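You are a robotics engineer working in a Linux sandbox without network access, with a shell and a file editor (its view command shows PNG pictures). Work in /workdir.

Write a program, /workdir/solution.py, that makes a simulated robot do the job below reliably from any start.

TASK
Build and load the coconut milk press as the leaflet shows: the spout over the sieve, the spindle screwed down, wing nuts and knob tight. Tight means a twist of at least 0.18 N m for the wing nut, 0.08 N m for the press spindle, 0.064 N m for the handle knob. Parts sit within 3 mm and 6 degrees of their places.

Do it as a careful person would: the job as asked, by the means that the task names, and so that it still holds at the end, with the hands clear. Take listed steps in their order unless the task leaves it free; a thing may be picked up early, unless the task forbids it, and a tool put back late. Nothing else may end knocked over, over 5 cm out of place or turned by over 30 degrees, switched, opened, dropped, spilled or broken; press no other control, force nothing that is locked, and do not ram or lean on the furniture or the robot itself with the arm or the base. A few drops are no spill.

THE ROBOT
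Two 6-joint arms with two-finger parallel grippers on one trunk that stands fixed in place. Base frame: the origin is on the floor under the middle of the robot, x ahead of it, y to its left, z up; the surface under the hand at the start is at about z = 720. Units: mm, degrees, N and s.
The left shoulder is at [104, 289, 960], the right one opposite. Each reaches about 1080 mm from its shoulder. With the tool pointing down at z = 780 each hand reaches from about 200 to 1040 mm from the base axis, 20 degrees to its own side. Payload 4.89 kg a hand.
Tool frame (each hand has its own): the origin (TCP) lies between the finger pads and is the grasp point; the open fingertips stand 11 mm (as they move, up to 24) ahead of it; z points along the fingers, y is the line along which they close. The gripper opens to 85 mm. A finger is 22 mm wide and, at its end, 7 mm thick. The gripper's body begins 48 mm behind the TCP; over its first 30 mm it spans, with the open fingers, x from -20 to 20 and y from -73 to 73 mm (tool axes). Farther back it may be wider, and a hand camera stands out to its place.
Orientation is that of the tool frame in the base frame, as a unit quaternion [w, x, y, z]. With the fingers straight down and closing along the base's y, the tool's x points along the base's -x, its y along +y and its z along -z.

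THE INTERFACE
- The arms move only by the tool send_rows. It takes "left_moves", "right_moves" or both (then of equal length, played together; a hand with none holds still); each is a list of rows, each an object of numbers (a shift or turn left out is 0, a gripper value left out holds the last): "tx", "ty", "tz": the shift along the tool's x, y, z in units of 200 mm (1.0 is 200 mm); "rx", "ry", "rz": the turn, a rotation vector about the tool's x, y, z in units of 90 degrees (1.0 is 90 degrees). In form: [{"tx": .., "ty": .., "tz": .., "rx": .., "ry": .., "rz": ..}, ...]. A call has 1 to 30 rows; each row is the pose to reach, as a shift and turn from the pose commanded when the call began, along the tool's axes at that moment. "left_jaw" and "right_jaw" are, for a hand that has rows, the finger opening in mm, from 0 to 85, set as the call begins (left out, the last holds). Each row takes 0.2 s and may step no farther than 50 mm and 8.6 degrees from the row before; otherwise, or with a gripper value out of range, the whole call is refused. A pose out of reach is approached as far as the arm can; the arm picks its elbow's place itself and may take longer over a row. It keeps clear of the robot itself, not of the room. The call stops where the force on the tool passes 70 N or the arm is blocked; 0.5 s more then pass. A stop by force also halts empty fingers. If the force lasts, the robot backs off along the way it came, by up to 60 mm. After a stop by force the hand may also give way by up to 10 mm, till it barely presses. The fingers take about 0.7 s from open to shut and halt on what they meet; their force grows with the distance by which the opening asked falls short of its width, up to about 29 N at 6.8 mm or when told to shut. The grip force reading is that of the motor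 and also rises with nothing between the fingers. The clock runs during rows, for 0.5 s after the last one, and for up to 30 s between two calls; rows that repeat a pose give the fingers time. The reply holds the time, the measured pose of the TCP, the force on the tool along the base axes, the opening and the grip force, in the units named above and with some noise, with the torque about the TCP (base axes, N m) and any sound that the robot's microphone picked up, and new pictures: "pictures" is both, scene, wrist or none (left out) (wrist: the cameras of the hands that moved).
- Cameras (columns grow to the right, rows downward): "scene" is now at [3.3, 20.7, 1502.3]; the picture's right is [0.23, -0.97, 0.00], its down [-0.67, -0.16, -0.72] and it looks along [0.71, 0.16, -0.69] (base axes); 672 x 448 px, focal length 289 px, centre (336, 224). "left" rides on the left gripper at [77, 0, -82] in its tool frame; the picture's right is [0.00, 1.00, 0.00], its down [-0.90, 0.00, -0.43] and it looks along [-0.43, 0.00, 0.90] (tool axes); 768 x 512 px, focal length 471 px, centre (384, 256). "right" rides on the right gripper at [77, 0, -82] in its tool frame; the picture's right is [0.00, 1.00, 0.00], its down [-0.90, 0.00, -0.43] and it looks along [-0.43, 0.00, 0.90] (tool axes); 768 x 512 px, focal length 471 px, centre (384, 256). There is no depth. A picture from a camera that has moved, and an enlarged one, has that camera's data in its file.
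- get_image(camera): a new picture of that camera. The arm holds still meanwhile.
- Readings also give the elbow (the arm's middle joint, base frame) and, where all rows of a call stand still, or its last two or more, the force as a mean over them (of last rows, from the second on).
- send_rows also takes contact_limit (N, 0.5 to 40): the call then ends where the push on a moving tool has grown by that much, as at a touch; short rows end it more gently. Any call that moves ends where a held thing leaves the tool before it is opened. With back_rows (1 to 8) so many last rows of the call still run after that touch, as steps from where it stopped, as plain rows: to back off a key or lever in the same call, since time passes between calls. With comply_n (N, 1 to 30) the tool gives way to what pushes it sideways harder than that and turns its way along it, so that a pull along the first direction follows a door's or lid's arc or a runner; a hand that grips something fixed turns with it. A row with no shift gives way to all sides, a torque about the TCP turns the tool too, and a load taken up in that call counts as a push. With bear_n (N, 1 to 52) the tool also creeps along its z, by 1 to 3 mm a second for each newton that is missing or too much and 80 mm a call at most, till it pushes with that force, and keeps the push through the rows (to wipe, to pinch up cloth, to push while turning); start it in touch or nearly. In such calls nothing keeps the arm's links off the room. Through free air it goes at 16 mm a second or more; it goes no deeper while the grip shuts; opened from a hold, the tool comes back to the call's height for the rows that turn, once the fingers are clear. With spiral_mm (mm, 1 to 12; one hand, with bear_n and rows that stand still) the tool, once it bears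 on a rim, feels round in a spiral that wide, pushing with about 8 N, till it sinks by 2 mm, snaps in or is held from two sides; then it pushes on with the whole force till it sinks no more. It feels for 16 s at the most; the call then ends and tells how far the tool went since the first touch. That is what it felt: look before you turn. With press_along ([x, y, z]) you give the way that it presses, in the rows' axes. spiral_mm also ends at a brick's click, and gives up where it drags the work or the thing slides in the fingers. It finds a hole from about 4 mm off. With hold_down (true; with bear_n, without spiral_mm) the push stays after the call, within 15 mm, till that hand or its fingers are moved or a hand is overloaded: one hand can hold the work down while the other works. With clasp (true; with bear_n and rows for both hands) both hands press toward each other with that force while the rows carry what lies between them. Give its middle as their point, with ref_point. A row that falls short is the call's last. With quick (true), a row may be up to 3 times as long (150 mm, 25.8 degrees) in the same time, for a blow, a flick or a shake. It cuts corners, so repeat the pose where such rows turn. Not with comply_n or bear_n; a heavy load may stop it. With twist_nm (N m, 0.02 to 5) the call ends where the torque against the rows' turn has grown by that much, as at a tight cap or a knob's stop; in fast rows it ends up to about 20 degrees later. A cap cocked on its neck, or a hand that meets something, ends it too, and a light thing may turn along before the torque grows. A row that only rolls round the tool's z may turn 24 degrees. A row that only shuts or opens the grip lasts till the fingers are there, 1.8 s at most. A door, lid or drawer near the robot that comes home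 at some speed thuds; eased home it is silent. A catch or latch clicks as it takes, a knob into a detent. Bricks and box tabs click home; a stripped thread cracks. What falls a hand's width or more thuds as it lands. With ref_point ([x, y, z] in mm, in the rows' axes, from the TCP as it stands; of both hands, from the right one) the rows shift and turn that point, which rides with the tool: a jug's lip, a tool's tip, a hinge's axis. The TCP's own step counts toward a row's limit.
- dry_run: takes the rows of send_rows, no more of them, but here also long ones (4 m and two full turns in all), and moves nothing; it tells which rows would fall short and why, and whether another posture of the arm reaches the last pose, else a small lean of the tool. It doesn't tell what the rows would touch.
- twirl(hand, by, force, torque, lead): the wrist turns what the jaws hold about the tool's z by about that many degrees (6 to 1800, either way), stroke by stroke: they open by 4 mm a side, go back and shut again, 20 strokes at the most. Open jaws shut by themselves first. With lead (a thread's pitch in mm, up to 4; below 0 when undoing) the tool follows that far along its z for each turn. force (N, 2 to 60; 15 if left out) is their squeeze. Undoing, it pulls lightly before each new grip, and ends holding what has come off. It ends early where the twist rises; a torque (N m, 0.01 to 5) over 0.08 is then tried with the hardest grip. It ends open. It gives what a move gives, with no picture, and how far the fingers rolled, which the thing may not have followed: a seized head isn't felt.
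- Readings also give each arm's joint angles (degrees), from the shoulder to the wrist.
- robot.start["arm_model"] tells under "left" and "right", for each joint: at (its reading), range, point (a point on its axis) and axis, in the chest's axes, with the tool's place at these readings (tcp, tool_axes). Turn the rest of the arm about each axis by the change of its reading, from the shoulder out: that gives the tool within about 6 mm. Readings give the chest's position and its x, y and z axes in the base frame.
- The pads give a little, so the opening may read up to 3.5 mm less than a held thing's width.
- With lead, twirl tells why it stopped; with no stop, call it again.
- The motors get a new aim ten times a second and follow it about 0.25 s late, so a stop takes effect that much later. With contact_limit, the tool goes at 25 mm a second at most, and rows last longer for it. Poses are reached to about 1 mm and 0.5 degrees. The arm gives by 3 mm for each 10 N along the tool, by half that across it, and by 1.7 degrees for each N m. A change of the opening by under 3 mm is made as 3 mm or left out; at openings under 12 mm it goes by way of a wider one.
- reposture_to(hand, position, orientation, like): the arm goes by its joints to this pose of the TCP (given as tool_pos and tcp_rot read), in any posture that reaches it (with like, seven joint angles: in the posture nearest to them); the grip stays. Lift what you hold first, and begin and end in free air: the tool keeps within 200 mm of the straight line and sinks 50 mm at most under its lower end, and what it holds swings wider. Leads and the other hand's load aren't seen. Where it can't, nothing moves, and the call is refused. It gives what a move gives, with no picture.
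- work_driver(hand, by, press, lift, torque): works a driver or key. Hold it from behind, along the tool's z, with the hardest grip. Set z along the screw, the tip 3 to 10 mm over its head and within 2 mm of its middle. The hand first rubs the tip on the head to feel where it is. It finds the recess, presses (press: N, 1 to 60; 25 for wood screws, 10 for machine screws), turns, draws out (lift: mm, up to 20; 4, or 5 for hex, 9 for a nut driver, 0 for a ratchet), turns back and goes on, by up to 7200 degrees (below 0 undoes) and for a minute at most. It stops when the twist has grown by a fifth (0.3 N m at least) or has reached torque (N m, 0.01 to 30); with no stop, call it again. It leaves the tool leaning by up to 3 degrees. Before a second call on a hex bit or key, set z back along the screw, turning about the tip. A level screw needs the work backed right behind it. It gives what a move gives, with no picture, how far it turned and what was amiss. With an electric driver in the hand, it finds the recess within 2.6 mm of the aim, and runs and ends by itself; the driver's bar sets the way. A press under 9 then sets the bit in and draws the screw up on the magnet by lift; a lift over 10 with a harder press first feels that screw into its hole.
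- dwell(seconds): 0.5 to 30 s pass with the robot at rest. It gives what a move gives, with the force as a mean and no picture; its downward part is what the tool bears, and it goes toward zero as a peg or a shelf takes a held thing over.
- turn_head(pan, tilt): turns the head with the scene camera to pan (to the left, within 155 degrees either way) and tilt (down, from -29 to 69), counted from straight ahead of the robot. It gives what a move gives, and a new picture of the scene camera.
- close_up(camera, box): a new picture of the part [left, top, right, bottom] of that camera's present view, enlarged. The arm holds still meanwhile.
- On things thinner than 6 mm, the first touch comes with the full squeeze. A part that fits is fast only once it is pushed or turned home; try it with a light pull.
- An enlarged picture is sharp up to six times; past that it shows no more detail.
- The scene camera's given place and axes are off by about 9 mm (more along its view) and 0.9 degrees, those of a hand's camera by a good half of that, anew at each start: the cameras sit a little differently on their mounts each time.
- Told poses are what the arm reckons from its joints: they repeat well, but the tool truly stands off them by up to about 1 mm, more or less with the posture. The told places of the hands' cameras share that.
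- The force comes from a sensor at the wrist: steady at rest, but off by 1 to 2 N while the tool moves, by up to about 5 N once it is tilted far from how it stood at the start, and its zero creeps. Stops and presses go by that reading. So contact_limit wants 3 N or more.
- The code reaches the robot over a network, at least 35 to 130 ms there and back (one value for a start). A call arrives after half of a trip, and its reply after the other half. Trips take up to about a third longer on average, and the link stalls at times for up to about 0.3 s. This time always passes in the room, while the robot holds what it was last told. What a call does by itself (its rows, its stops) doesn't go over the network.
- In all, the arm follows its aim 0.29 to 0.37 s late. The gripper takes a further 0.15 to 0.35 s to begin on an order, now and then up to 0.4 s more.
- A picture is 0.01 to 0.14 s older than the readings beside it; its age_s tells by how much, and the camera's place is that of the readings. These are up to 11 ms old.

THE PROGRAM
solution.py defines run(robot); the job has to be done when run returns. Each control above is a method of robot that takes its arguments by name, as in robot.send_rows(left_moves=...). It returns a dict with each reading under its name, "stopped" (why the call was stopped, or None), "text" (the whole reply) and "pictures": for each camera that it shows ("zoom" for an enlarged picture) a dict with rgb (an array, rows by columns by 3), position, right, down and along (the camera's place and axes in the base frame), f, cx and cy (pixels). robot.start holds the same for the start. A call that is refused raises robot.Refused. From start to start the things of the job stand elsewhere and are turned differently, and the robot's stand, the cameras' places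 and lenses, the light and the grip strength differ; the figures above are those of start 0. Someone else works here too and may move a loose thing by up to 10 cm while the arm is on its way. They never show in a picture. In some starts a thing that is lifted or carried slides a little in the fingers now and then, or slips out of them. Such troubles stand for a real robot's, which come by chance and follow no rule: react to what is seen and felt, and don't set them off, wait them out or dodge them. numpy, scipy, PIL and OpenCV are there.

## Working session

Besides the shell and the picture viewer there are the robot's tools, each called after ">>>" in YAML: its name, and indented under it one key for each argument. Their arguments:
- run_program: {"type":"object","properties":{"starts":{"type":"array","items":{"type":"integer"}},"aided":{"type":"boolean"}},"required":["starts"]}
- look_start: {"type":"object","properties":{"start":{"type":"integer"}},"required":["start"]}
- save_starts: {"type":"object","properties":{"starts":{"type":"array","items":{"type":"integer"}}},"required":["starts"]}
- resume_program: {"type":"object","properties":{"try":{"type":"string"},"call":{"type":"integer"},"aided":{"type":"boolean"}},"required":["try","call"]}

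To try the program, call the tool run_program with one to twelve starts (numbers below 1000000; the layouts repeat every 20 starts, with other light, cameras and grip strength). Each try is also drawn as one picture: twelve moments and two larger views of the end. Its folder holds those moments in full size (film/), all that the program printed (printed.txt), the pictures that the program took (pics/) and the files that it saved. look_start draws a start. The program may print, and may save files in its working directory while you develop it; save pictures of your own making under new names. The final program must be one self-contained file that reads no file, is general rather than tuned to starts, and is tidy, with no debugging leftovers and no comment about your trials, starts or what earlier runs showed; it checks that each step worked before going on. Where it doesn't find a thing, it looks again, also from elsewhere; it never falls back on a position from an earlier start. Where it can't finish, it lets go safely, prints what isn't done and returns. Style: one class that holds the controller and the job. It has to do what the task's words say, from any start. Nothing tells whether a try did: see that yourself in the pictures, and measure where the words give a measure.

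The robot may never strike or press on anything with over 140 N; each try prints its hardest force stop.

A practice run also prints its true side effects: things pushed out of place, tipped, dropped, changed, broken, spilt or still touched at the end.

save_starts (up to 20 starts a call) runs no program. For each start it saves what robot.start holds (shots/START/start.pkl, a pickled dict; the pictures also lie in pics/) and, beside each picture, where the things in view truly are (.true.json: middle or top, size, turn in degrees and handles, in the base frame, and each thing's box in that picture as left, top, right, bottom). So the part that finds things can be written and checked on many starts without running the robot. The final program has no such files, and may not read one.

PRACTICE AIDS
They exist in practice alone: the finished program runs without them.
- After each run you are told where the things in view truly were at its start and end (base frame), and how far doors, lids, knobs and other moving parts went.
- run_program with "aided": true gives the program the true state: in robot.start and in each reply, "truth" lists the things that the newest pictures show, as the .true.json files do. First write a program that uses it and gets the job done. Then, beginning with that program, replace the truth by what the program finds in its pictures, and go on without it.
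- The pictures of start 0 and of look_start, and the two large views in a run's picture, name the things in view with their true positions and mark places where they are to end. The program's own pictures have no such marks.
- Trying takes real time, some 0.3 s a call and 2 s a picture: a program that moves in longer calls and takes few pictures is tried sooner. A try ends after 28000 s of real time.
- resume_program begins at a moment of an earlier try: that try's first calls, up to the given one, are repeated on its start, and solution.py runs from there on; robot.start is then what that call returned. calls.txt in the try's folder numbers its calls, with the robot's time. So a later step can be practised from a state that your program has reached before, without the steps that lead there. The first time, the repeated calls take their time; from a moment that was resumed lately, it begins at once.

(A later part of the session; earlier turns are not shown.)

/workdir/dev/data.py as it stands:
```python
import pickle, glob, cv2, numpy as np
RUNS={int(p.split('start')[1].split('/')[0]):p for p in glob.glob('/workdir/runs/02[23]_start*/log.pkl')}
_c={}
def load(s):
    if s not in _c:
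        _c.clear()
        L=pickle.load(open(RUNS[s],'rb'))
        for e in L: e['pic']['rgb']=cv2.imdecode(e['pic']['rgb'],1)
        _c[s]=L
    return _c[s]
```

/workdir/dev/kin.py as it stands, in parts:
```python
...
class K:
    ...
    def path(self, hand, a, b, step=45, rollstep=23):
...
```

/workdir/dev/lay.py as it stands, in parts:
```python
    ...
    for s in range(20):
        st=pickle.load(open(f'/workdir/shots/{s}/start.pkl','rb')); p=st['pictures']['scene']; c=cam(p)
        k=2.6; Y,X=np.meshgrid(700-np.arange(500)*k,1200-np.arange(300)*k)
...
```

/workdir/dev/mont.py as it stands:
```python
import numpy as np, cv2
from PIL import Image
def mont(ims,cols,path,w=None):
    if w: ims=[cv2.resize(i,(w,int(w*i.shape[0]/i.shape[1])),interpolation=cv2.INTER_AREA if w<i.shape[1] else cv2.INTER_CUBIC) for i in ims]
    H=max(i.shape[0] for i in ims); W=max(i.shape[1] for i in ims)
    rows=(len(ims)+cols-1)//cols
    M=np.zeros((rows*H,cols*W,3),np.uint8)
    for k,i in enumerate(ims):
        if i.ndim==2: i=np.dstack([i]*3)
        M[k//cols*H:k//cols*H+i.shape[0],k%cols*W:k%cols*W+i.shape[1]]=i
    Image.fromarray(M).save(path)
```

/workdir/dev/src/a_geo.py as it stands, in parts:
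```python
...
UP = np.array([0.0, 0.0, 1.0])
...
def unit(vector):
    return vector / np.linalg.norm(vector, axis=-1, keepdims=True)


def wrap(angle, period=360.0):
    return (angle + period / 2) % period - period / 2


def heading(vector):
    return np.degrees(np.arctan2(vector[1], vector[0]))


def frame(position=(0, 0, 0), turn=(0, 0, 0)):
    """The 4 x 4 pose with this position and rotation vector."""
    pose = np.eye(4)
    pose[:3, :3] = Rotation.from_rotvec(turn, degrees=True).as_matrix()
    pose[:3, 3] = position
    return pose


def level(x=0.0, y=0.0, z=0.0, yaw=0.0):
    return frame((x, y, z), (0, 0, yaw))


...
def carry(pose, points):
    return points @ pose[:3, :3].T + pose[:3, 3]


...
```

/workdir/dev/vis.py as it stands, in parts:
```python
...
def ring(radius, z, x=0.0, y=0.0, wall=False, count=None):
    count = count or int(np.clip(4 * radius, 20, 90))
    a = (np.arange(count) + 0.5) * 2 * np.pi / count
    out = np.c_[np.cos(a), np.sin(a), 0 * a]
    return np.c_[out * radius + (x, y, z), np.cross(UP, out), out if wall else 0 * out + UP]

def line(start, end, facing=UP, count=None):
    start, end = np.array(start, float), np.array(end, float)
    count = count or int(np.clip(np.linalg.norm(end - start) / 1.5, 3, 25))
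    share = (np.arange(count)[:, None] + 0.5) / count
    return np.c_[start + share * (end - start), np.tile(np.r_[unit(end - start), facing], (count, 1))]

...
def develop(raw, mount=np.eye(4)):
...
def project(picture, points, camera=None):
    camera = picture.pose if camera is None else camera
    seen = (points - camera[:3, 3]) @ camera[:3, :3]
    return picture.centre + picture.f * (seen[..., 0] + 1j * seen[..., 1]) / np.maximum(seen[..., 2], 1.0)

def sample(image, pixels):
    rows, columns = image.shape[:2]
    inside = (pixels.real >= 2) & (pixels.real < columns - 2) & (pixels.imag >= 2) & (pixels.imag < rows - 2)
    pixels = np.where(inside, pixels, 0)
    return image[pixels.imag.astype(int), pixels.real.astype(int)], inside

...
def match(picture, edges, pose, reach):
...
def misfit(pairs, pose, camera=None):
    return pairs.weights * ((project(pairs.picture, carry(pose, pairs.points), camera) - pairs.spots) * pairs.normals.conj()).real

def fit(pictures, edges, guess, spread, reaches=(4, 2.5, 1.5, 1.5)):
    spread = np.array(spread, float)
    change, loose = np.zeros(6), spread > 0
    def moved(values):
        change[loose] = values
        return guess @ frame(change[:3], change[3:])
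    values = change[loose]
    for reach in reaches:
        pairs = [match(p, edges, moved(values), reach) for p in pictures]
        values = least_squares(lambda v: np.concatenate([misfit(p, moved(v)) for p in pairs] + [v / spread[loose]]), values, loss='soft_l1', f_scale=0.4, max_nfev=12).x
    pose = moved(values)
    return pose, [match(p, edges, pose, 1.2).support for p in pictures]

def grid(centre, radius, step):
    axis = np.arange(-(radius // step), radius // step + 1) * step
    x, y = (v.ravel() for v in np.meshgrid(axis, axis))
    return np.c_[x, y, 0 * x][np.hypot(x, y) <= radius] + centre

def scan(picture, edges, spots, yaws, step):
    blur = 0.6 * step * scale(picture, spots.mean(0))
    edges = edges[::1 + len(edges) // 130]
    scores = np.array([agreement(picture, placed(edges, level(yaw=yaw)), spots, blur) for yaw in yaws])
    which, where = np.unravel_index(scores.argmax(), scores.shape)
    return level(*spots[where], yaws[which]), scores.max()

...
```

View /workdir/v/a.png

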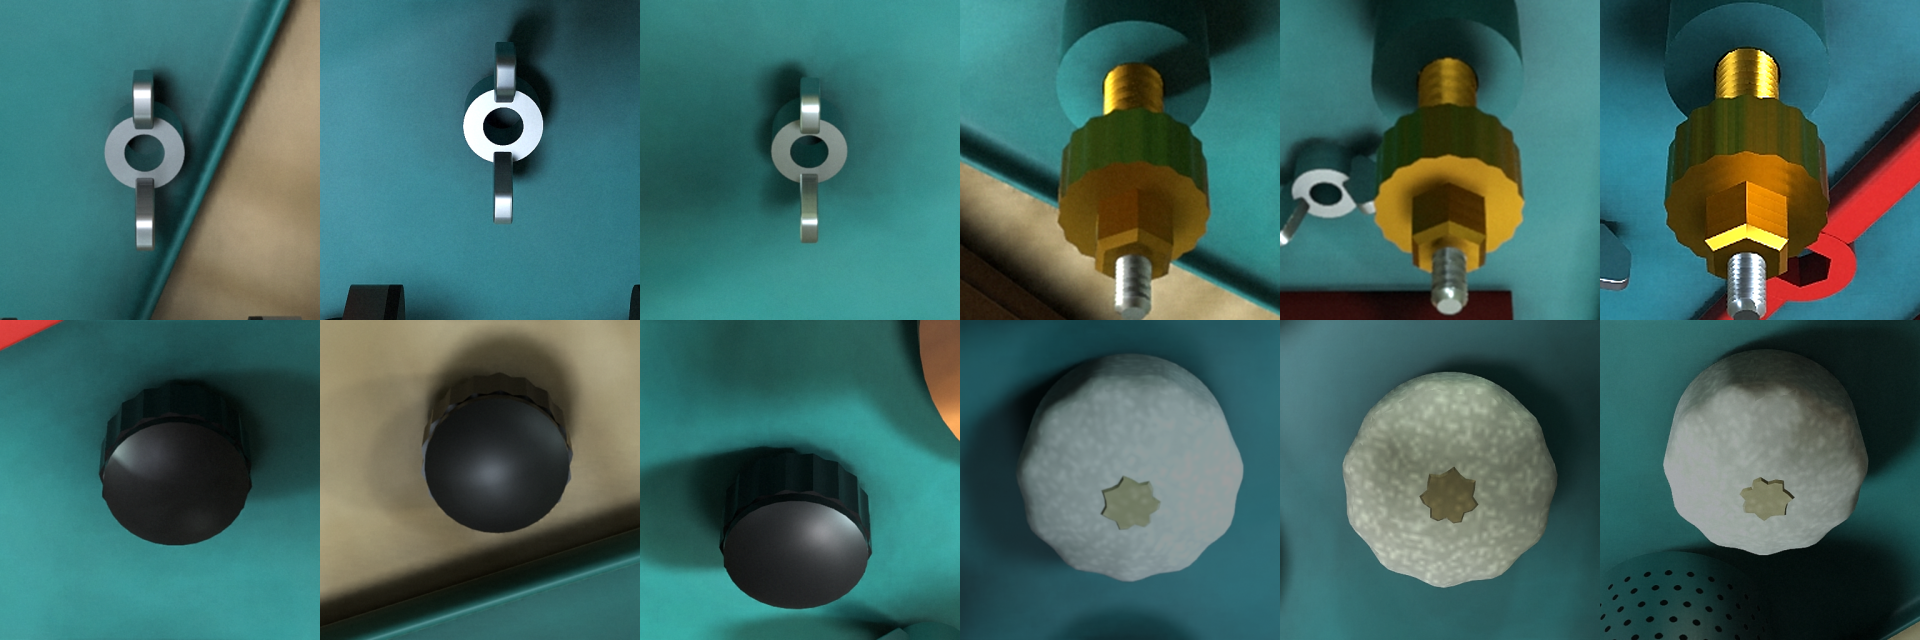

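```bash
cd /workdir/dev; cat > ba3.py <<'E'
from vis import *
from data import *
from t_cal import stand_truth, tr
from mont import mont
import sys,time
def rg(r,z,n,x=0,y=0,side=0):
    e=ring(r,z,x,y,wall=side!=0,count=n)
    if side<0: e[:,6:]*=-1
    return e
def hexa(af,z,n=6,side=False):
    R=af/np.sqrt(3); c=[(R*np.cos(a),R*np.sin(a)) for a in np.radians(30+60*np.arange(7))]
    return np.vstack([line((*a,z),(*b,z),facing=unit(np.r_[np.add(a,b),0]) if side else UP,count=n) for a,b in zip(c,c[1:])])
def ln(a,b,n,f=UP): return line(a,b,f,n)
PM=(-1,1)
M={
'press stand':(dict(ro=58,ri=55,z=62,so=27.5,si=24.5,sz=17,sy=96,px=88,pr=7,pz=165,tr=3,tz=195,a=115,b=60,bz=58),
  lambda ro,ri,z,so,si,sz,sy,px,pr,pz,tr,tz,a,b,bz:[rg(ro,z,90),rg(ri,z,90),rg(so,sz,60,y=-sy),rg(si,sz,60,y=-sy)]+[rg(r,zz,20,x=s*px) for s in PM for r,zz in((pr,pz),(tr,tz))]+[ln((-a,s*b,bz),(a,s*b,bz),25) for s in PM]+[ln((s*a,-b,bz),(s*a,b,bz),20) for s in PM]),
'catch beaker':(dict(ro=27.5,ri=24.3,z=36,rf=22),lambda ro,ri,z,rf:[rg(ro,z,80),rg(ri,z,80),rg(rf,0,40,side=1)]),
'milk sieve':(dict(ro=29,ri=19.5,z=21,zf=14),lambda ro,ri,z,zf:[rg(ro,z,80),rg(ri,z,80),rg(ro,zf,40,side=1)]),
'drip pan':(dict(ro=52.2,ri=49,z=26,sw=4,sz=6,se=86),lambda ro,ri,z,sw,sz,se:[rg(ro,z,90),rg(ri,z,90)]+[ln((s*sw,-56,sz),(s*sw,-84,sz),20) for s in PM]+[ln((-3,-se,sz),(3,-se,sz),5)]),
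'strainer dish':(dict(ro=40.5,ri=38.4,z=19,rf=40.5),lambda ro,ri,z,rf:[rg(ro,z,90),rg(ri,z,90),rg(rf,0,40,side=1)]),
'press cylinder':(dict(ro=36.2,ri=33.2,z=66),lambda ro,ri,z:[rg(ro,z,90),rg(ri,z,90),rg(ro,0,40,side=1)]),
'coconut bundle':(dict(r=26.5,z=24,rf=27,zf=4,rs=6,zs=36),lambda r,z,rf,zf,rs,zs:[rg(r,z,90,side=-1),rg(rf,zf,90,side=1),rg(rs,zs,30)]),
'wooden plunger':(dict(r=32,z=7.5,rs=11,zs=40,rf=32),lambda r,z,rs,zs,rf:[rg(r,z,90),rg(rs,zs,40),rg(rf,0,40,side=1)]),
'cross beam':(dict(a=105,b=15,z=16,hx=88,hr=4.9,cr=6.5),lambda a,b,z,hx,hr,cr:[ln((-a,s*b,z),(a,s*b,z),40) for s in PM]+[ln((s*a,-b,z),(s*a,b,z),15) for s in PM]+[rg(hr,z,24,x=s*hx) for s in PM]+[rg(cr,z,30)]),
'turning handle':(dict(r=14,z=11,af=13.6,w=6,az=7,e=58),lambda r,z,af,w,az,e:[rg(r,z,56),hexa(af,z)]+[ln((s*16,t*w,az),(s*56,t*w,az),15) for s in PM for t in PM]+[ln((s*e,-4,az),(s*e,4,az),5) for s in PM]),
'wing nut':(dict(r=8.5,ri=4.15,z=10,w=2,z0=14,z1=20,e=19,ez=17),lambda r,ri,z,w,z0,z1,e,ez:[rg(r,z,36),rg(ri,z,30)]+[ln((s*9,t*w,z0),(s*17,t*w,z1),8) for s in PM for t in PM]),
'press spindle':(dict(r=13,z=59,zl=45,af=12.7,hz=68.7,at=10.2,tz=70,sr=2.2,sz=81,hr=15,hh=22),lambda r,z,zl,af,hz,at,tz,sr,sz,hr,hh:[rg(r,z,64),rg(r,zl,48,side=1),hexa(af,hz),hexa(at,tz),hexa(af,z,side=True),rg(sr,sz,20),rg(hr,hh,40)]),
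'handle knob':(dict(r=12.3,z=14,rf=12.7,rk=12.7,zk=12),lambda r,z,rf,rk,zk:[rg(r,z,64),rg(rf,0,48,side=1)]),
}
ROUND={'catch beaker','milk sieve','strainer dish','press cylinder','coconut bundle','wooden plunger','handle knob'}
def model(n,d=None): return np.vstack(M[n][1](**(M[n][0] if d is None else d)))
def tpose(t):
    z=724 if t['foot_top_z'][0]>722 else 720
    P=level(t['centre'][0],t['centre'][1],z,t['yaw'])
    if t['name']=='drip pan': P=P@level(0,17,0)
    if t['name']=='press stand': P=P@level(0,40,0)
    return P
def slim(p):
    p.rgb=None; p.raw=None; p.field=None; p.blurred={}; return p
if __name__=='__main__':
  try: saved=pickle.load(open('ba3.pkl','rb')); [M[n][0].update({k:v for k,v in d.items() if k in M[n][0]}) for n,d in saved['dims'].items()]; X=saved['X']
  except FileNotFoundError: X={}
  cal=pickle.load(open('cal.pkl','rb'))
  V=[];prior={}
  for s in sorted(RUNS):
    L=load(s)
    for i,e in enumerate(L):
        if e['hand']=='scene': continue
        p=develop(e['pic']); mk=('mount',s,e['hand'])
        X.setdefault(mk,np.zeros(6))
        for t in e['truth']:
            n=t['name']
            if n not in M: continue
            P=tpose(t); uv=project(p,P[:3,3]+[0,0,10])
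            if not (30<uv.real<738 and 20<uv.imag<(400 if not e['zoom'] else 490)): continue
            if e['zoom'] and not e['tag'].startswith('hover '+n): continue
            if not e['zoom'] and n!='press stand' and not e['tag'].startswith('tray') and not e['tag'].startswith('hover'): continue
            if n=='press stand' and e['tag'].startswith('hover'): continue
            if np.linalg.norm(p.pose[:3,3]-P[:3,3])>470: continue
            key=('pose',s,e['hand'],n,round(t['centre'][0]/1),round(t['centre'][1]/1))
            X.setdefault(key,np.zeros(4)); prior[key]=P
            V.append([p,mk,key,n,e['zoom'],(s,i),None])
        p.rgb=p.raw=None; p.field=p.field.astype(np.complex64)
    # first guesses, view by view
    for v in V:
        if v[5][0]==s and not np.any(X[v[1]]):
            p=v[0]; n=v[3]; P=prior[v[2]]; st=2 if not v[4] else 1
            g,sc=scan(p,model(n),grid(P[:3,3],14,st),[heading(P[:,0])],st)
            v[6]=fit([p],model(n),g,(5,5,1,0,0,0 if n in ROUND else 2))[0]
    for v in V:
        if v[5][0]==s: v[0].blurred={}; v[0].field=None
  print(len(V),'views')
  for n in M: X[('dims',n)]=np.array(list(M[n][0].values()),float)
  keys=list(X); off=dict(zip(keys,np.cumsum([0]+[len(X[k]) for k in keys]))); N=sum(len(X[k]) for k in keys)
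  pose=lambda k,x:prior[k]@level(*x); mount=lambda x:frame(x[:3],x[3:])
  init={n:X[('dims',n)].copy() for n in M}
  for it in range(int(sys.argv[1])):
    H=np.zeros((N,N)); b=np.zeros(N); stats={}
    mods={}
    for n in M:
        d=X[('dims',n)]; mk=lambda d:model(n,dict(zip(M[n][0],d))); m0=mk(d)
        mods[n]=(m0,[(mk(d+0.01*e)[:,:3]-m0[:,:3])/0.01 for e in np.eye(len(d))])
    for v in V:
        p,mk,key,n,zoom,_,first=v
        m0,dm=mods[n]; P=pose(key,X[key])
        if first is not None and it<2: p.pose=p.told; pr=match(p,m0,first,2)
        else: p.pose=p.told@mount(X[mk]); pr=match(p,m0,P,(3 if it<4 else 1.5)*(1.6 if zoom else 1))
        if pr.support<0.3: continue
        def res(a,c,pts=pr.points):
            return ((project(p,carry(pose(key,c),pts),p.told@mount(a))-pr.spots)*pr.normals.conj()).real
        r=res(X[mk],X[key]); J=[(res(X[mk]+1e-3*e,X[key])-r)/1e-3 for e in np.eye(6)]+[(res(X[mk],X[key]+1e-3*e)-r)/1e-3 for e in np.eye(4)]+[(res(X[mk],X[key],pr.points+1e-3*d[pr.good])-r)/1e-3 for d in dm]
        J=np.array(J).T; sig=0.5*(1.6 if zoom else 1); w=pr.weights/sig**2/(1+(r/(sig*(6 if it<2 and first is not None else 1.5)))**2)/10
        idx=np.r_[off[mk]+np.arange(6),off[key]+np.arange(4),off[('dims',n)]+np.arange(len(dm))]
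        H[np.ix_(idx,idx)]+=J.T@(w[:,None]*J); b[idx]-=J.T@(w*r)
        stats.setdefault((n,zoom),[]).append((pr.support,np.median(abs(r))))
    for k in keys:
        sg={'mount':[4,4,4,.4,.4,.4],'pose':[.7,.7,.3,.4 if len(k)>3 and k[3] not in ROUND else 1e-3],'dims':[1]*len(X[k])}[k[0]]
        c=init[k[1]] if k[0]=='dims' else 0
        idx=off[k]+np.arange(len(X[k])); w=1/np.array(sg,float)**2
        if k[0]=='dims' and (it<3): w=w*1e6
        H[idx,idx]+=w; b[idx]-=w*(X[k]-c)
    d=np.linalg.solve(H,b)
    for k in keys: X[k]=X[k]+d[off[k]:off[k]+len(X[k])]
    print(it,'step %.3f'%abs(d).max(),flush=True)
  for n in M:
    dd=dict(zip(M[n][0],X[('dims',n)].round(2).tolist())); M[n][0].update(dd)
    E=np.array([X[k] for k in keys if k[0]=='pose' and k[3]==n and k in prior])
    print(n,dd,'| sup,res',[np.median(stats.get((n,z),[[0,0]]),0).round(2).tolist() for z in(False,True)],'mean',E.mean(0).round(2),'sd',E.std(0).round(2))
  pickle.dump(dict(dims={n:M[n][0] for n in M},X={k:v for k,v in X.items() if k[0]!='dims'},prior=prior),open('ba3.pkl','wb'))
E
rm -f ba3.pkl; time python3 ba3.py 9
```

```text
918 views
0 step 9.128
1 step 2.940
2 step 2.517
3 step 1.741
4 step 0.694
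5 step 0.621
6 step 0.710
7 step 0.696
8 step 0.780
press stand {'ro': 58.25, 'ri': 54.66, 'z': 61.52, 'so': 27.79, 'si': 24.24, 'sz': 16.76, 'sy': 96.02, 'px': 87.97, 'pr': 7.08, 'pz': 164.85, 'tr': 3.0, 'tz': 194.75, 'a': 114.92, 'b': 59.95, 'bz': 55.84} | sup,res [[0.93, 0.19], [0.0, 0.0]] mean [-0.25  0.04 -0.01  0.1 ] sd [1.06 0.94 0.29 0.24]
catch beaker {'ro': 27.58, 'ri': 24.15, 'z': 36.04, 'rf': 22.18} | sup,res [[0.94, 0.28], [0.96, 0.3]] mean [ 0.37 -0.28  0.04 -0.  ] sd [0.89 0.93 0.2  0.  ]
milk sieve {'ro': 29.08, 'ri': 19.35, 'z': 21.09, 'zf': 14.21} | sup,res [[0.95, 0.22], [0.99, 0.37]] mean [-0.  -0.3  0.   0. ] sd [0.82 0.86 0.2  0.  ]
drip pan {'ro': 52.11, 'ri': 48.81, 'z': 26.15, 'sw': 3.88, 'sz': 6.19, 'se': 86.5} | sup,res [[0.76, 0.27], [0.8, 0.27]] mean [-0.27 -0.85  0.   -0.04] sd [1.43 1.   0.26 0.78]
strainer dish {'ro': 40.59, 'ri': 38.38, 'z': 18.81, 'rf': 40.29} | sup,res [[0.87, 0.29], [1.0, 0.26]] mean [-0.14 -0.26  0.05  0.  ] sd [0.95 0.82 0.26 0.  ]
press cylinder {'ro': 36.19, 'ri': 33.0, 'z': 66.11} | sup,res [[0.97, 0.27], [0.99, 0.33]] mean [-0.01 -0.63  0.01  0.  ] sd [0.9  1.04 0.26 0.  ]
coconut bundle {'r': 27.11, 'z': 24.9, 'rf': 26.93, 'zf': 3.72, 'rs': 6.12, 'zs': 37.06} | sup,res [[0.61, 0.68], [0.65, 1.03]] mean [-0.26  0.12  0.01 -0.  ] sd [0.99 1.23 0.15 0.  ]
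wooden plunger {'r': 32.25, 'z': 7.37, 'rs': 10.7, 'zs': 39.23, 'rf': 31.78} | sup,res [[0.93, 0.23], [0.93, 0.27]] mean [-0.59  0.15  0.03  0.  ] sd [0.69 0.66 0.18 0.  ]
cross beam {'a': 104.9, 'b': 14.91, 'z': 15.22, 'hx': 87.92, 'hr': 4.7, 'cr': 6.56} | sup,res [[1.0, 0.23], [1.0, 0.24]] mean [-0.62  0.3  -0.01  0.1 ] sd [0.83 0.82 0.24 0.26]
turning handle {'r': 14.05, 'z': 10.21, 'af': 13.42, 'w': 5.7, 'az': 8.63, 'e': 57.68} | sup,res [[0.9, 0.27], [0.99, 0.32]] mean [-0.57  0.06  0.01  0.02] sd [0.85 0.88 0.21 0.25]
wing nut {'r': 8.59, 'ri': 4.19, 'z': 9.43, 'w': 1.88, 'z0': 16.39, 'z1': 20.41, 'e': 19.0, 'ez': 17.0} | sup,res [[0.88, 0.3], [0.97, 0.63]] mean [-0.03 -0.43  0.01 -0.03] sd [0.9  0.84 0.19 0.19]
press spindle {'r': 13.62, 'z': 58.68, 'zl': 44.9, 'af': 13.02, 'hz': 68.2, 'at': 10.48, 'tz': 69.72, 'sr': 2.02, 'sz': 80.7, 'hr': 15.99, 'hh': 21.27} | sup,res [[0.75, 0.32], [0.83, 0.39]] mean [-0.62  0.35 -0.02  0.01] sd [0.73 0.8  0.34 0.03]
handle knob {'r': 12.51, 'z': 14.13, 'rf': 12.54, 'rk': 12.7, 'zk': 12.0} | sup,res [[0.85, 0.34], [0.91, 0.43]] mean [ 0.26  0.08  0.1  -0.  ] sd [0.89 0.78 0.2  0.  ]
real	0m41.892s
user	0m40.741s
sys	0m2.040s
```

```bash
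cd /workdir/dev; ls; time python3 ba3.py 14 | tail -16 | cut -c1-420
```

```text
ba1.pkl
ba1.py
ba2.py
ba3.pkl
ba3.py
base.py
cal.pkl
data.py
geo.py
h.py
h2.py
kin.py
lay.py
m3.py
mont.py
old
p1.py
p2.py
p3.py
pm.py
reach.py
src
t_cal.py
vis.py
11 step 0.111
12 step 0.101
13 step 0.100
press stand {'ro': 58.26, 'ri': 54.66, 'z': 61.45, 'so': 27.79, 'si': 24.23, 'sz': 16.67, 'sy': 96.03, 'px': 87.99, 'pr': 7.08, 'pz': 164.77, 'tr': 3.0, 'tz': 194.69, 'a': 115.0, 'b': 60.05, 'bz': 55.53} | sup,res [[0.93, 0.19], [0.0, 0.0]] mean [-0.28 -0.   -0.    0.11] sd [1.01 0.88 0.28 0.27]
catch beaker {'ro': 27.59, 'ri': 24.15, 'z': 35.97, 'rf': 22.22} | sup,res [[0.94, 0.26], [0.96, 0.31]] mean [ 0.26 -0.27  0.02 -0.  ] sd [0.76 0.88 0.24 0.  ]
milk sieve {'ro': 29.09, 'ri': 19.35, 'z': 21.04, 'zf': 14.16} | sup,res [[0.96, 0.21], [1.0, 0.31]] mean [-0.07 -0.33 -0.   -0.  ] sd [0.83 0.85 0.21 0.  ]
drip pan {'ro': 52.12, 'ri': 48.8, 'z': 26.13, 'sw': 3.82, 'sz': 6.11, 'se': 86.52} | sup,res [[0.77, 0.26], [0.83, 0.27]] mean [-0.29 -0.79 -0.    0.01] sd [1.38 0.9  0.23 0.8 ]
strainer dish {'ro': 40.61, 'ri': 38.4, 'z': 18.75, 'rf': 40.31} | sup,res [[0.92, 0.27], [1.0, 0.28]] mean [-0.15 -0.27  0.05 -0.  ] sd [1.   0.75 0.2  0.  ]
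press cylinder {'ro': 36.2, 'ri': 33.0, 'z': 66.06} | sup,res [[0.97, 0.25], [1.0, 0.29]] mean [ 0.01 -0.6   0.01 -0.  ] sd [0.78 1.04 0.22 0.  ]
coconut bundle {'r': 27.65, 'z': 25.12, 'rf': 27.8, 'zf': 4.81, 'rs': 6.32, 'zs': 36.68} | sup,res [[0.77, 0.51], [0.69, 0.98]] mean [-0.25 -0.21  0.01 -0.  ] sd [0.91 0.94 0.19 0.  ]
wooden plunger {'r': 32.25, 'z': 7.37, 'rs': 10.68, 'zs': 39.24, 'rf': 31.77} | sup,res [[0.94, 0.24], [0.93, 0.27]] mean [-0.59  0.14  0.03  0.  ] sd [0.68 0.66 0.15 0.  ]
cross beam {'a': 104.9, 'b': 14.91, 'z': 15.22, 'hx': 87.92, 'hr': 4.7, 'cr': 6.56} | sup,res [[1.0, 0.23], [1.0, 0.23]] mean [-0.61  0.3  -0.    0.1 ] sd [0.83 0.81 0.23 0.27]
turning handle {'r': 14.05, 'z': 10.22, 'af': 13.42, 'w': 5.67, 'az': 8.74, 'e': 57.61} | sup,res [[0.91, 0.27], [0.99, 0.35]] mean [-0.58  0.06  0.    0.02] sd [0.85 0.87 0.2  0.25]
wing nut {'r': 8.59, 'ri': 4.19, 'z': 9.44, 'w': 1.84, 'z0': 19.13, 'z1': 20.23, 'e': 19.0, 'ez': 17.0} | sup,res [[0.89, 0.29], [0.96, 0.64]] mean [-0.03 -0.44  0.01 -0.05] sd [0.9  0.84 0.18 0.19]
press spindle {'r': 13.63, 'z': 58.67, 'zl': 44.89, 'af': 13.02, 'hz': 68.18, 'at': 10.49, 'tz': 69.71, 'sr': 2.02, 'sz': 80.69, 'hr': 16.0, 'hh': 21.26} | sup,res [[0.75, 0.33], [0.83, 0.4]] mean [-0.63  0.35 -0.    0.02] sd [0.74 0.8  0.33 0.03]
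handle knob {'r': 12.51, 'z': 14.12, 'rf': 12.49, 'rk': 12.7, 'zk': 12.0} | sup,res [[0.85, 0.36], [0.91, 0.46]] mean [0.26 0.09 0.11 0.  ] sd [0.9  0.78 0.19 0.  ]
real	0m38.398s
user	0m37.351s
sys	0m1.890s
```

```bash
cd /workdir/dev; cat > t_cons.py <<'E'
from ba3 import *
sv=pickle.load(open('ba3.pkl','rb')); X=sv['X']; prior=sv['prior']
for n,d in sv['dims'].items(): M[n][0].update(d)
mnt=lambda s,h:frame(X[('mount',s,h)][:3],X[('mount',s,h)][3:])
if __name__=='__main__':
  R={}
  for s in sorted(RUNS):
    L=load(s)
    for e in L:
        if not e['zoom'] or not e['tag'].startswith('hover'): continue
        h=e['hand']; p=develop(e['pic'],mnt(s,h))
        ks=[k for k in prior if k[1]==s and k[2]==h and e['tag'].startswith('hover '+k[3])]
        if not ks: continue
        k=min(ks,key=lambda k:abs(project(p,prior[k][:3,3])-(384+256j)))
        n=k[3]; P=prior[k]@level(*X[k]); P0=P.copy(); P0[2,3]=prior[k][2,3]
        yw=0 if n in ROUND else 3
        a,sa=fit([p],model(n),P0,(5,5,0,0,0,yw)); c,_=fit([p],model(n),P0,(5,5,3,0,0,yw))
        t=[develop(f['pic'],mnt(s,h)) for f in L if f['tag']=='tray1' and f['hand']==h]
        b,sb=fit(t,model(n),P0,(5,5,0,0,0,yw))
        if sb[0]>.6: R.setdefault(n,[]).append(np.r_[np.linalg.norm((a-b)[:2,3]),c[2,3]-P0[2,3],sa[0],wrap(heading(a[:,0])-heading(b[:,0]))])
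  for n,r in R.items():
    r=np.array(r); print(n,len(r),'dxy',r[:,0].round(1),'z by size %.2f +- %.2f'%(r[:,1].mean(),r[:,1].std()),'minsup %.2f'%r[:,2].min(),'yaw sd %.2f'%r[:,3].std())
E
python3 t_cons.py
```

```text
catch beaker 8 dxy [0.2 0.  0.3 0.3 0.4 0.4 0.1 2.3] z by size -0.08 +- 0.29 minsup 0.36 yaw sd 0.00
milk sieve 9 dxy [0.2 0.3 0.3 0.1 0.4 0.2 0.3 0.  1.3] z by size -0.11 +- 0.33 minsup 0.08 yaw sd 0.00
drip pan 10 dxy [0.2 0.2 0.1 0.2 0.4 0.3 0.3 0.5 0.3 1.3] z by size 0.01 +- 0.40 minsup 0.33 yaw sd 1.11
strainer dish 10 dxy [0.2 0.1 0.7 0.4 0.3 0.4 0.1 0.1 0.3 1.8] z by size 0.09 +- 0.31 minsup 0.26 yaw sd 0.00
press cylinder 8 dxy [0.  0.2 0.6 0.4 0.4 0.4 0.6 0.3] z by size -0.00 +- 0.30 minsup 0.59 yaw sd 0.00
coconut bundle 11 dxy [0.3 0.1 0.5 0.7 0.5 0.4 0.5 0.4 0.6 0.3 0.4] z by size 0.50 +- 0.56 minsup 0.38 yaw sd 0.00
wooden plunger 11 dxy [0.1 0.3 0.1 0.2 0.  0.1 0.3 0.2 0.3 0.  0.8] z by size -0.00 +- 0.19 minsup 0.03 yaw sd 0.00
cross beam 9 dxy [0.5 0.4 0.3 0.4 0.4 0.3 0.4 0.3 0.7] z by size -0.09 +- 0.18 minsup 0.98 yaw sd 0.03
turning handle 11 dxy [0.4 0.3 0.1 0.4 0.3 0.1 0.2 0.4 0.2 0.1 0.4] z by size 0.50 +- 0.27 minsup 0.81 yaw sd 0.27
press spindle 9 dxy [0.5 0.5 0.1 0.2 0.2 0.3 0.2 0.5 0.4] z by size -0.15 +- 0.37 minsup 0.72 yaw sd 0.35
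wing nut 14 dxy [0.4 0.4 0.1 0.5 0.3 0.2 0.1 0.1 0.3 0.2 0.4 0.1 0.2 0.3] z by size 0.08 +- 0.56 minsup 0.76 yaw sd 0.61
handle knob 9 dxy [0.5 0.  0.3 0.3 0.4 0.1 0.4 0.4 0.6] z by size 0.40 +- 0.66 minsup 0.65 yaw sd 0.00
```

```bash
cd /workdir/dev; cat > t_col.py <<'E'
from t_cons import *
PR={'catch beaker':(25.9,36),'milk sieve':(24,21),'drip pan':(50.5,26),'strainer dish':(39.5,19),'press cylinder':(34.6,66),'coconut bundle':(14,33),'wooden plunger':(24,7.5),'cross beam':(11,16),'turning handle':(11,11),'wing nut':(6.4,10),'press spindle':(10.8,59),'handle knob':(8,16),'press stand':(35,58)}
R={}
for s in sorted(RUNS):
    for e in load(s):
        h=e['hand']
        if h=='scene' or not(e['zoom'] or e['tag'].startswith('tray')) or (s==38 and h=='left'): continue
        p=develop(e['pic'],mnt(s,h))
        for k in prior:
            if k[1]!=s or k[2]!=h: continue
            n=k[3]; P=prior[k]@level(*X[k])
            if match(p,model(n),P,1.5).support<.7: continue
            c,ins=sample(p.rgb,project(p,carry(P,ring(*PR[n],count=12)[:,:3])))
            if ins.all():
                c=np.median(c,0); R.setdefault(n,[]).append(np.r_[np.log((c[0]+5)/(c[1]+5)),np.log((c[2]+5)/(c[1]+5)),c.max()])
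                if n in('wooden plunger','milk sieve','wing nut'):
                    c=np.median(sample(p.rgb,project(p,carry(P,ring(38,0,count=12)[:,:3])))[0],0)
                    R.setdefault('tray' if P[2,3]>722 else 'table',[]).append(np.r_[np.log((c[0]+5)/(c[1]+5)),np.log((c[2]+5)/(c[1]+5)),c.max()])
for n,r in R.items():
    r=np.array(r); q=np.percentile(r,[0,5,50,95,100],axis=0)
    print('%-16s'%n,len(r),'R/G',q[:,0].round(2),'B/G',q[:,1].round(2),'V',q[:,2].round())
E
python3 t_col.py; python3 - <<'E'
import sys; sys.path.insert(0,'/workdir/dev')
import glob,json
for s in range(0,20):
    T=json.load(open(glob.glob(f'/workdir/shots/{s}/pics/*scene.true.json')[0]))
    T=T['things'] if isinstance(T,dict) else T
    print(s,[(t['name'][:12],t['centre'],t['size'],t['yaw']) for t in T if 'leaf' in t['name'] or 'sheet' in t['name']],[t['name'] for t in T if not any(k in t['name'] for k in('press','beaker','sieve','pan','dish','bundle','plunger','beam','handle','nut','tray','leaf'))])
E
```

```text
catch beaker     25 R/G [-0.07 -0.06 -0.02  0.01  0.02] B/G [-0.05 -0.04  0.    0.02  0.03] V [171. 187. 247. 255. 255.]
milk sieve       28 R/G [0.22 0.22 0.37 0.61 0.67] B/G [-1.11 -1.07 -0.57 -0.27 -0.2 ] V [141. 175. 236. 255. 255.]
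tray             138 R/G [-1.   -0.82 -0.52 -0.33 -0.08] B/G [-0.57 -0.23 -0.02  0.12  0.15] V [ 32.  59. 107. 152. 179.]
drip pan         25 R/G [-0.13 -0.1  -0.03 -0.    0.01] B/G [-0.04 -0.04 -0.    0.05  0.07] V [109. 119. 212. 254. 255.]
strainer dish    27 R/G [-0.84 -0.82 -0.51 -0.3  -0.22] B/G [0.2  0.29 0.44 0.56 0.57] V [108. 124. 191. 224. 253.]
press cylinder   27 R/G [-0.23 -0.2  -0.07 -0.03 -0.  ] B/G [-0.18 -0.08 -0.01  0.07  0.07] V [ 70.  84. 166. 246. 250.]
coconut bundle   20 R/G [-0.11 -0.11 -0.02  0.03  0.03] B/G [-0.13 -0.13 -0.06  0.01  0.01] V [131. 135. 218. 252. 252.]
wooden plunger   36 R/G [0.12 0.15 0.25 0.42 0.47] B/G [-0.54 -0.44 -0.24 -0.09 -0.04] V [ 33.  49. 113. 147. 156.]
turning handle   40 R/G [0.22 0.46 1.15 1.41 1.5 ] B/G [-0.23 -0.18 -0.07  0.1   0.15] V [ 42.  94. 135. 207. 229.]
wing nut         76 R/G [-0.2  -0.11 -0.03  0.04  0.06] B/G [-0.1  -0.06  0.    0.12  0.16] V [ 60.  67. 180. 254. 255.]
cross beam       39 R/G [0.36 0.49 0.96 1.39 1.45] B/G [-0.23 -0.18 -0.02  0.08  0.1 ] V [ 80.  98. 153. 217. 224.]
press stand      4 R/G [0.17 0.17 0.29 0.39 0.39] B/G [-0.56 -0.54 -0.36 -0.13 -0.1 ] V [174. 175. 178. 184. 185.]
press spindle    31 R/G [-0.01 -0.    0.14  0.39  0.43] B/G [-1.58 -1.38 -1.02 -0.08 -0.02] V [ 42.  49. 218. 254. 255.]
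handle knob      40 R/G [-0.16 -0.15 -0.07  0.01  0.03] B/G [-0.04 -0.04  0.03  0.11  0.12] V [14. 18. 27. 44. 46.]
table            2 R/G [-0.31 -0.29 -0.15 -0.    0.01] B/G [-0.3  -0.29 -0.26 -0.22 -0.21] V [106. 107. 118. 129. 130.]
0 [] []
1 [] []
2 [] []
3 [] []
4 [] []
5 [] []
6 [] []
7 [] []
8 [] []
9 [] []
10 [] []
11 [] []
12 [] []
13 [] []
14 [] []
15 [] []
16 [] []
17 [] []
18 [] []
19 [] []
```

```bash
cd /workdir/dev; cat > t_top.py <<'E'
from t_cons import *
import json,glob
ims=[]
for s in range(20):
    st=pickle.load(open(f'/workdir/shots/{s}/start.pkl','rb')); raw=st['pictures']['scene']; p=develop(raw)
    ys,xs=np.meshgrid(np.arange(750,-650,-4),np.arange(1250,350,-4))
    px=project(p,np.stack([xs,ys,0*xs+720],-1).astype(float))
    ims.append(cv2.remap(raw['rgb'],px.real.astype(np.float32),px.imag.astype(np.float32),cv2.INTER_LINEAR))
    cv2.putText(ims[-1],str(s),(4,14),0,.5,(255,0,0),2)
mont(ims,5,'/workdir/v/a.png')
E
python3 t_top.py
```

```text
(no output)
```

View /workdir/v/a.png

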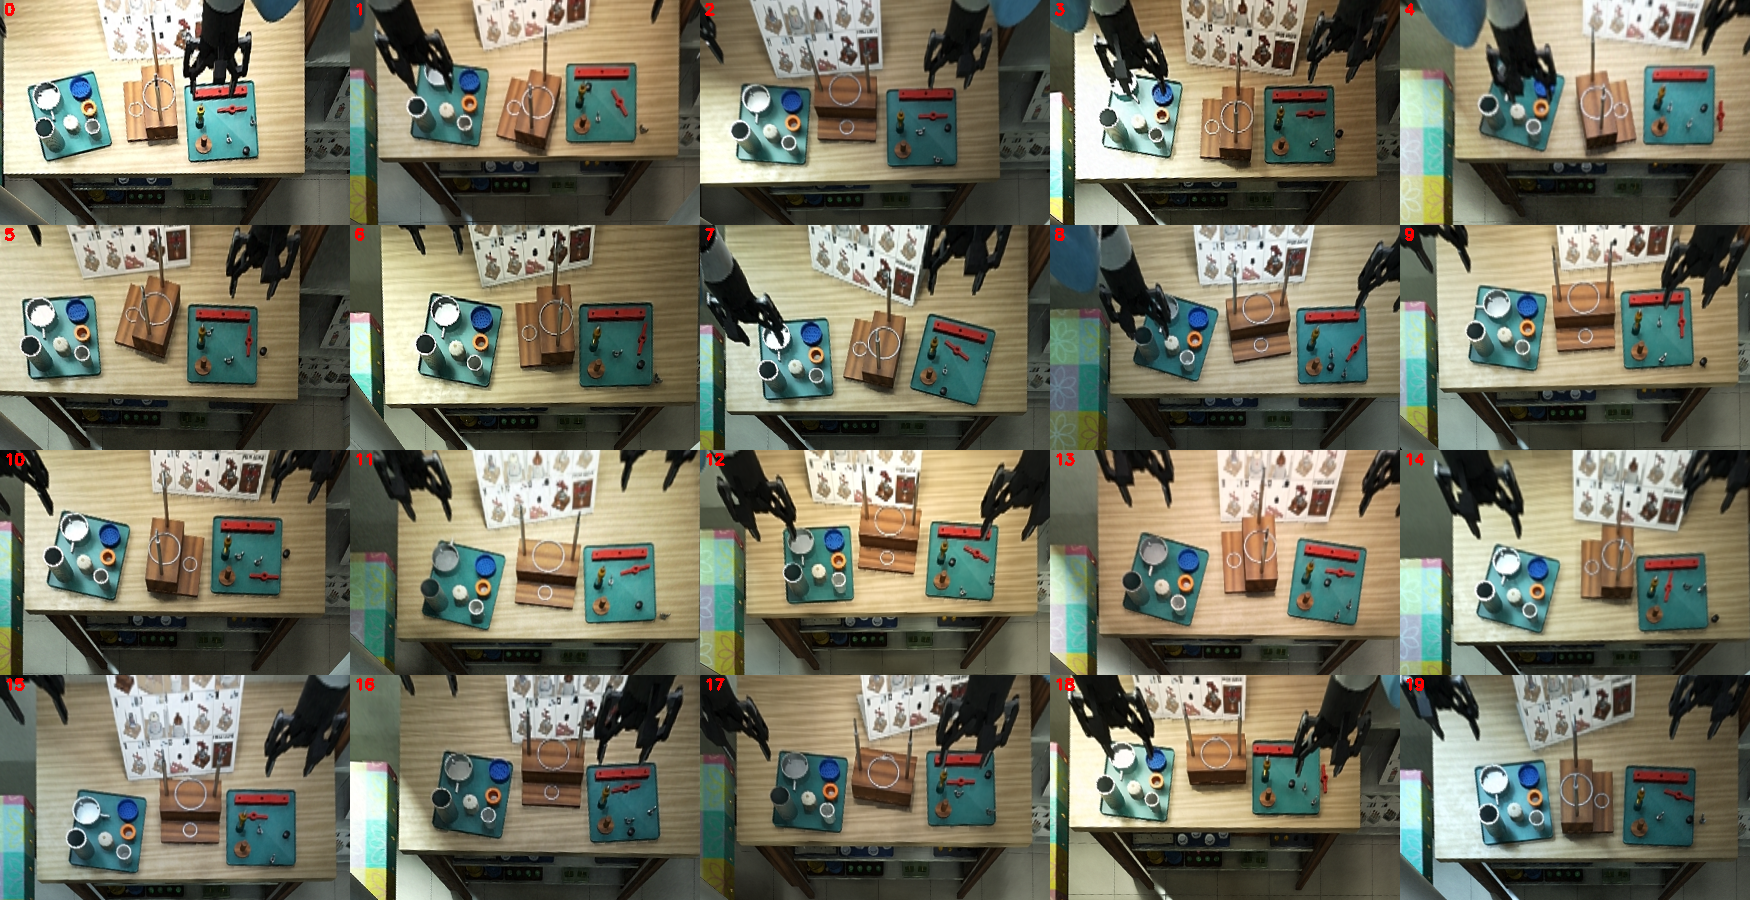

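```bash
cd /workdir/dev; cat > t_tray.py <<'E'
from t_cons import *
ims=[];prof={}
for s in (20,21,22,24,25,27,28,32,35,37):
    for e in load(s):
        if not e['tag'].startswith('tray'): continue
        h=e['hand']; p=develop(e['pic'],mnt(s,h))
        ts=[t for f in load(s) for t in f['truth'] if t['name']==('teal press tray' if h=='left' else 'teal spindle tray')]
        if not ts: continue
        t=ts[0]; P=level(*t['centre'][:2],720,t['yaw'])
        E=lambda a,b,z:np.vstack([line((-a+25,k*b,z),(a-25,k*b,z)) for k in PM]+[line((k*a,-b+25,z),(k*a,b-25,z)) for k in PM])
        a,b=t['size'][0]/2,t['size'][1]/2
        g,sc=scan(p,E(a,b,11),grid(P[:3,3],4,1),t['yaw']+np.array([-.5,0,.5]),1)
        Q,sup=fit([p],E(a,b,11),g,(3,3,0,0,0,1))
        row=[]
        for da,z in((0,11),(0,12),(-1,12),(-.5,10.5),(0,9),(-4,12)):
            Q,sup=fit([p],E(a+da,b+da,z),g,(3,3,0,0,0,1)); m=match(p,E(a+da,b+da,z),Q,2)
            prof.setdefault((da,z),[]).append((sup[0],np.linalg.norm((Q-P)[:2,3]),np.median(abs(misfit(m,Q)))))
print(t['size'])
for k,v in prof.items(): print(k,len(v),np.median(v,0).round(2),np.min(v,0).round(2),np.max(v,0).round(2))
E
python3 t_tray.py; grep -h -i "stopped\|left the\|leaves" /workdir/runs/01*/printed.txt | cut -c1-200 | sort | uniq -c | sort -rn | head -8; cat /workdir/runs/022_start20/pics/006_left.json
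```

```text
[275.0, 300.0, 26.0]
(0, 11) 40 [0.75 2.1  0.23] [0.5  0.36 0.1 ] [1.   3.91 0.68]
(0, 12) 40 [0.77 2.75 0.2 ] [0.5  0.6  0.06] [1.   4.66 0.8 ]
(-1, 12) 40 [0.92 1.69 0.27] [0.64 0.37 0.13] [1.   3.32 0.49]
(-0.5, 10.5) 40 [0.95 1.48 0.25] [0.63 0.18 0.15] [1.   3.07 0.54]
(0, 9) 40 [0.95 1.48 0.21] [0.73 0.15 0.13] [1.   2.97 0.45]
(-4, 12) 40 [0.69 3.08 0.18] [0.39 0.53 0.06] [1.   7.12 0.85]
      2       >> ['fingers rolled: 0.0', 'strokes: 0', 'stopped: the jaws are shut, and hold nothing']
      1 [9] touch, flush at 940.7692307692307 t=247.7 p=[623.5, 33.4, 934.0] F=[0.9, 0.1, 0.4] T=[-0.02, 0.14, 0.03] w=16.7 g=39.6 q=[28.2, 34.7, 0.0, 75.2, 110.0, 90.2, -81.7] stop=stopped in row 13 (right h
      1 [98] set, expect 844.9 t=139.2 p=[710.1, 14.8, 847.9] F=[0.8, 0.4, 0.8] T=[0.0, 0.05, 0.0] w=72.0 g=39.1 q=[21.8, 45.0, 0.0, 70.9, 116.1, 90.0, 9.8] stop=stopped in row 15 (left hand): the force on th
      1 [76] roll 180 t=447.2 p=[796.5, -5.2, 941.2] F=[0.1, 0.0, 0.0] T=[0.0, 0.02, -0.12] w=4.0 g=36.1 q=[20.3, 54.0, 0.0, 39.9, 93.9, 90.0, -81.0] stop=stopped in row 4 (right hand): the torque grew by the
      1 [5] roll 312 t=691.6 p=[711.1, 11.4, 957.6] F=[0.7, -0.4, 0.9] T=[0.08, 0.06, 0.01] w=25.6 g=40.2 q=[23.7, 42.1, 0.0, 59.0, 101.1, 90.1, 106.5] stop=stopped in row 8 (right hand): the torque grew by t
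      1 [5] roll 300 t=593.3 p=[710.9, 12.3, 947.9] F=[0.3, -0.5, 0.2] T=[0.08, 0.07, -0.09] w=12.8 g=39.8 q=[23.8, 42.5, 0.0, 59.7, 102.1, 90.1, 89.2] stop=stopped in row 23 (right hand): the torque grew by 
      1 [58] set, expect 811.3 t=82.3 p=[699.7, -34.3, 813.8] F=[0.6, 0.7, 0.7] T=[-0.1, 0.01, 0.01] w=4.0 g=35.6 q=[25.6, 49.7, 0.0, 67.4, 117.2, 90.1, 13.7] stop=stopped in row 15 (left hand): the force on 
      1 [51] touch, flush at 940.7692307692307 t=352.1 p=[797.4, -6.1, 949.0] F=[0.4, -2.6, 1.3] T=[-0.09, 0.04, 0.03] w=4.0 g=36.2 q=[20.4, 54.1, 0.0, 38.6, 92.6, 90.6, -89.3] stop=stopped in row 4 (right ha
{"position": [810.9, 79.7, 1151.5], "right": [-0.9842, -0.1772, 0.0018], "down": [-0.1594, 0.8892, 0.4288], "along": [-0.0775, 0.4218, -0.9034], "f": 471.1, "cx": 384.0, "cy": 256.0, "age_s": 0.022}
```

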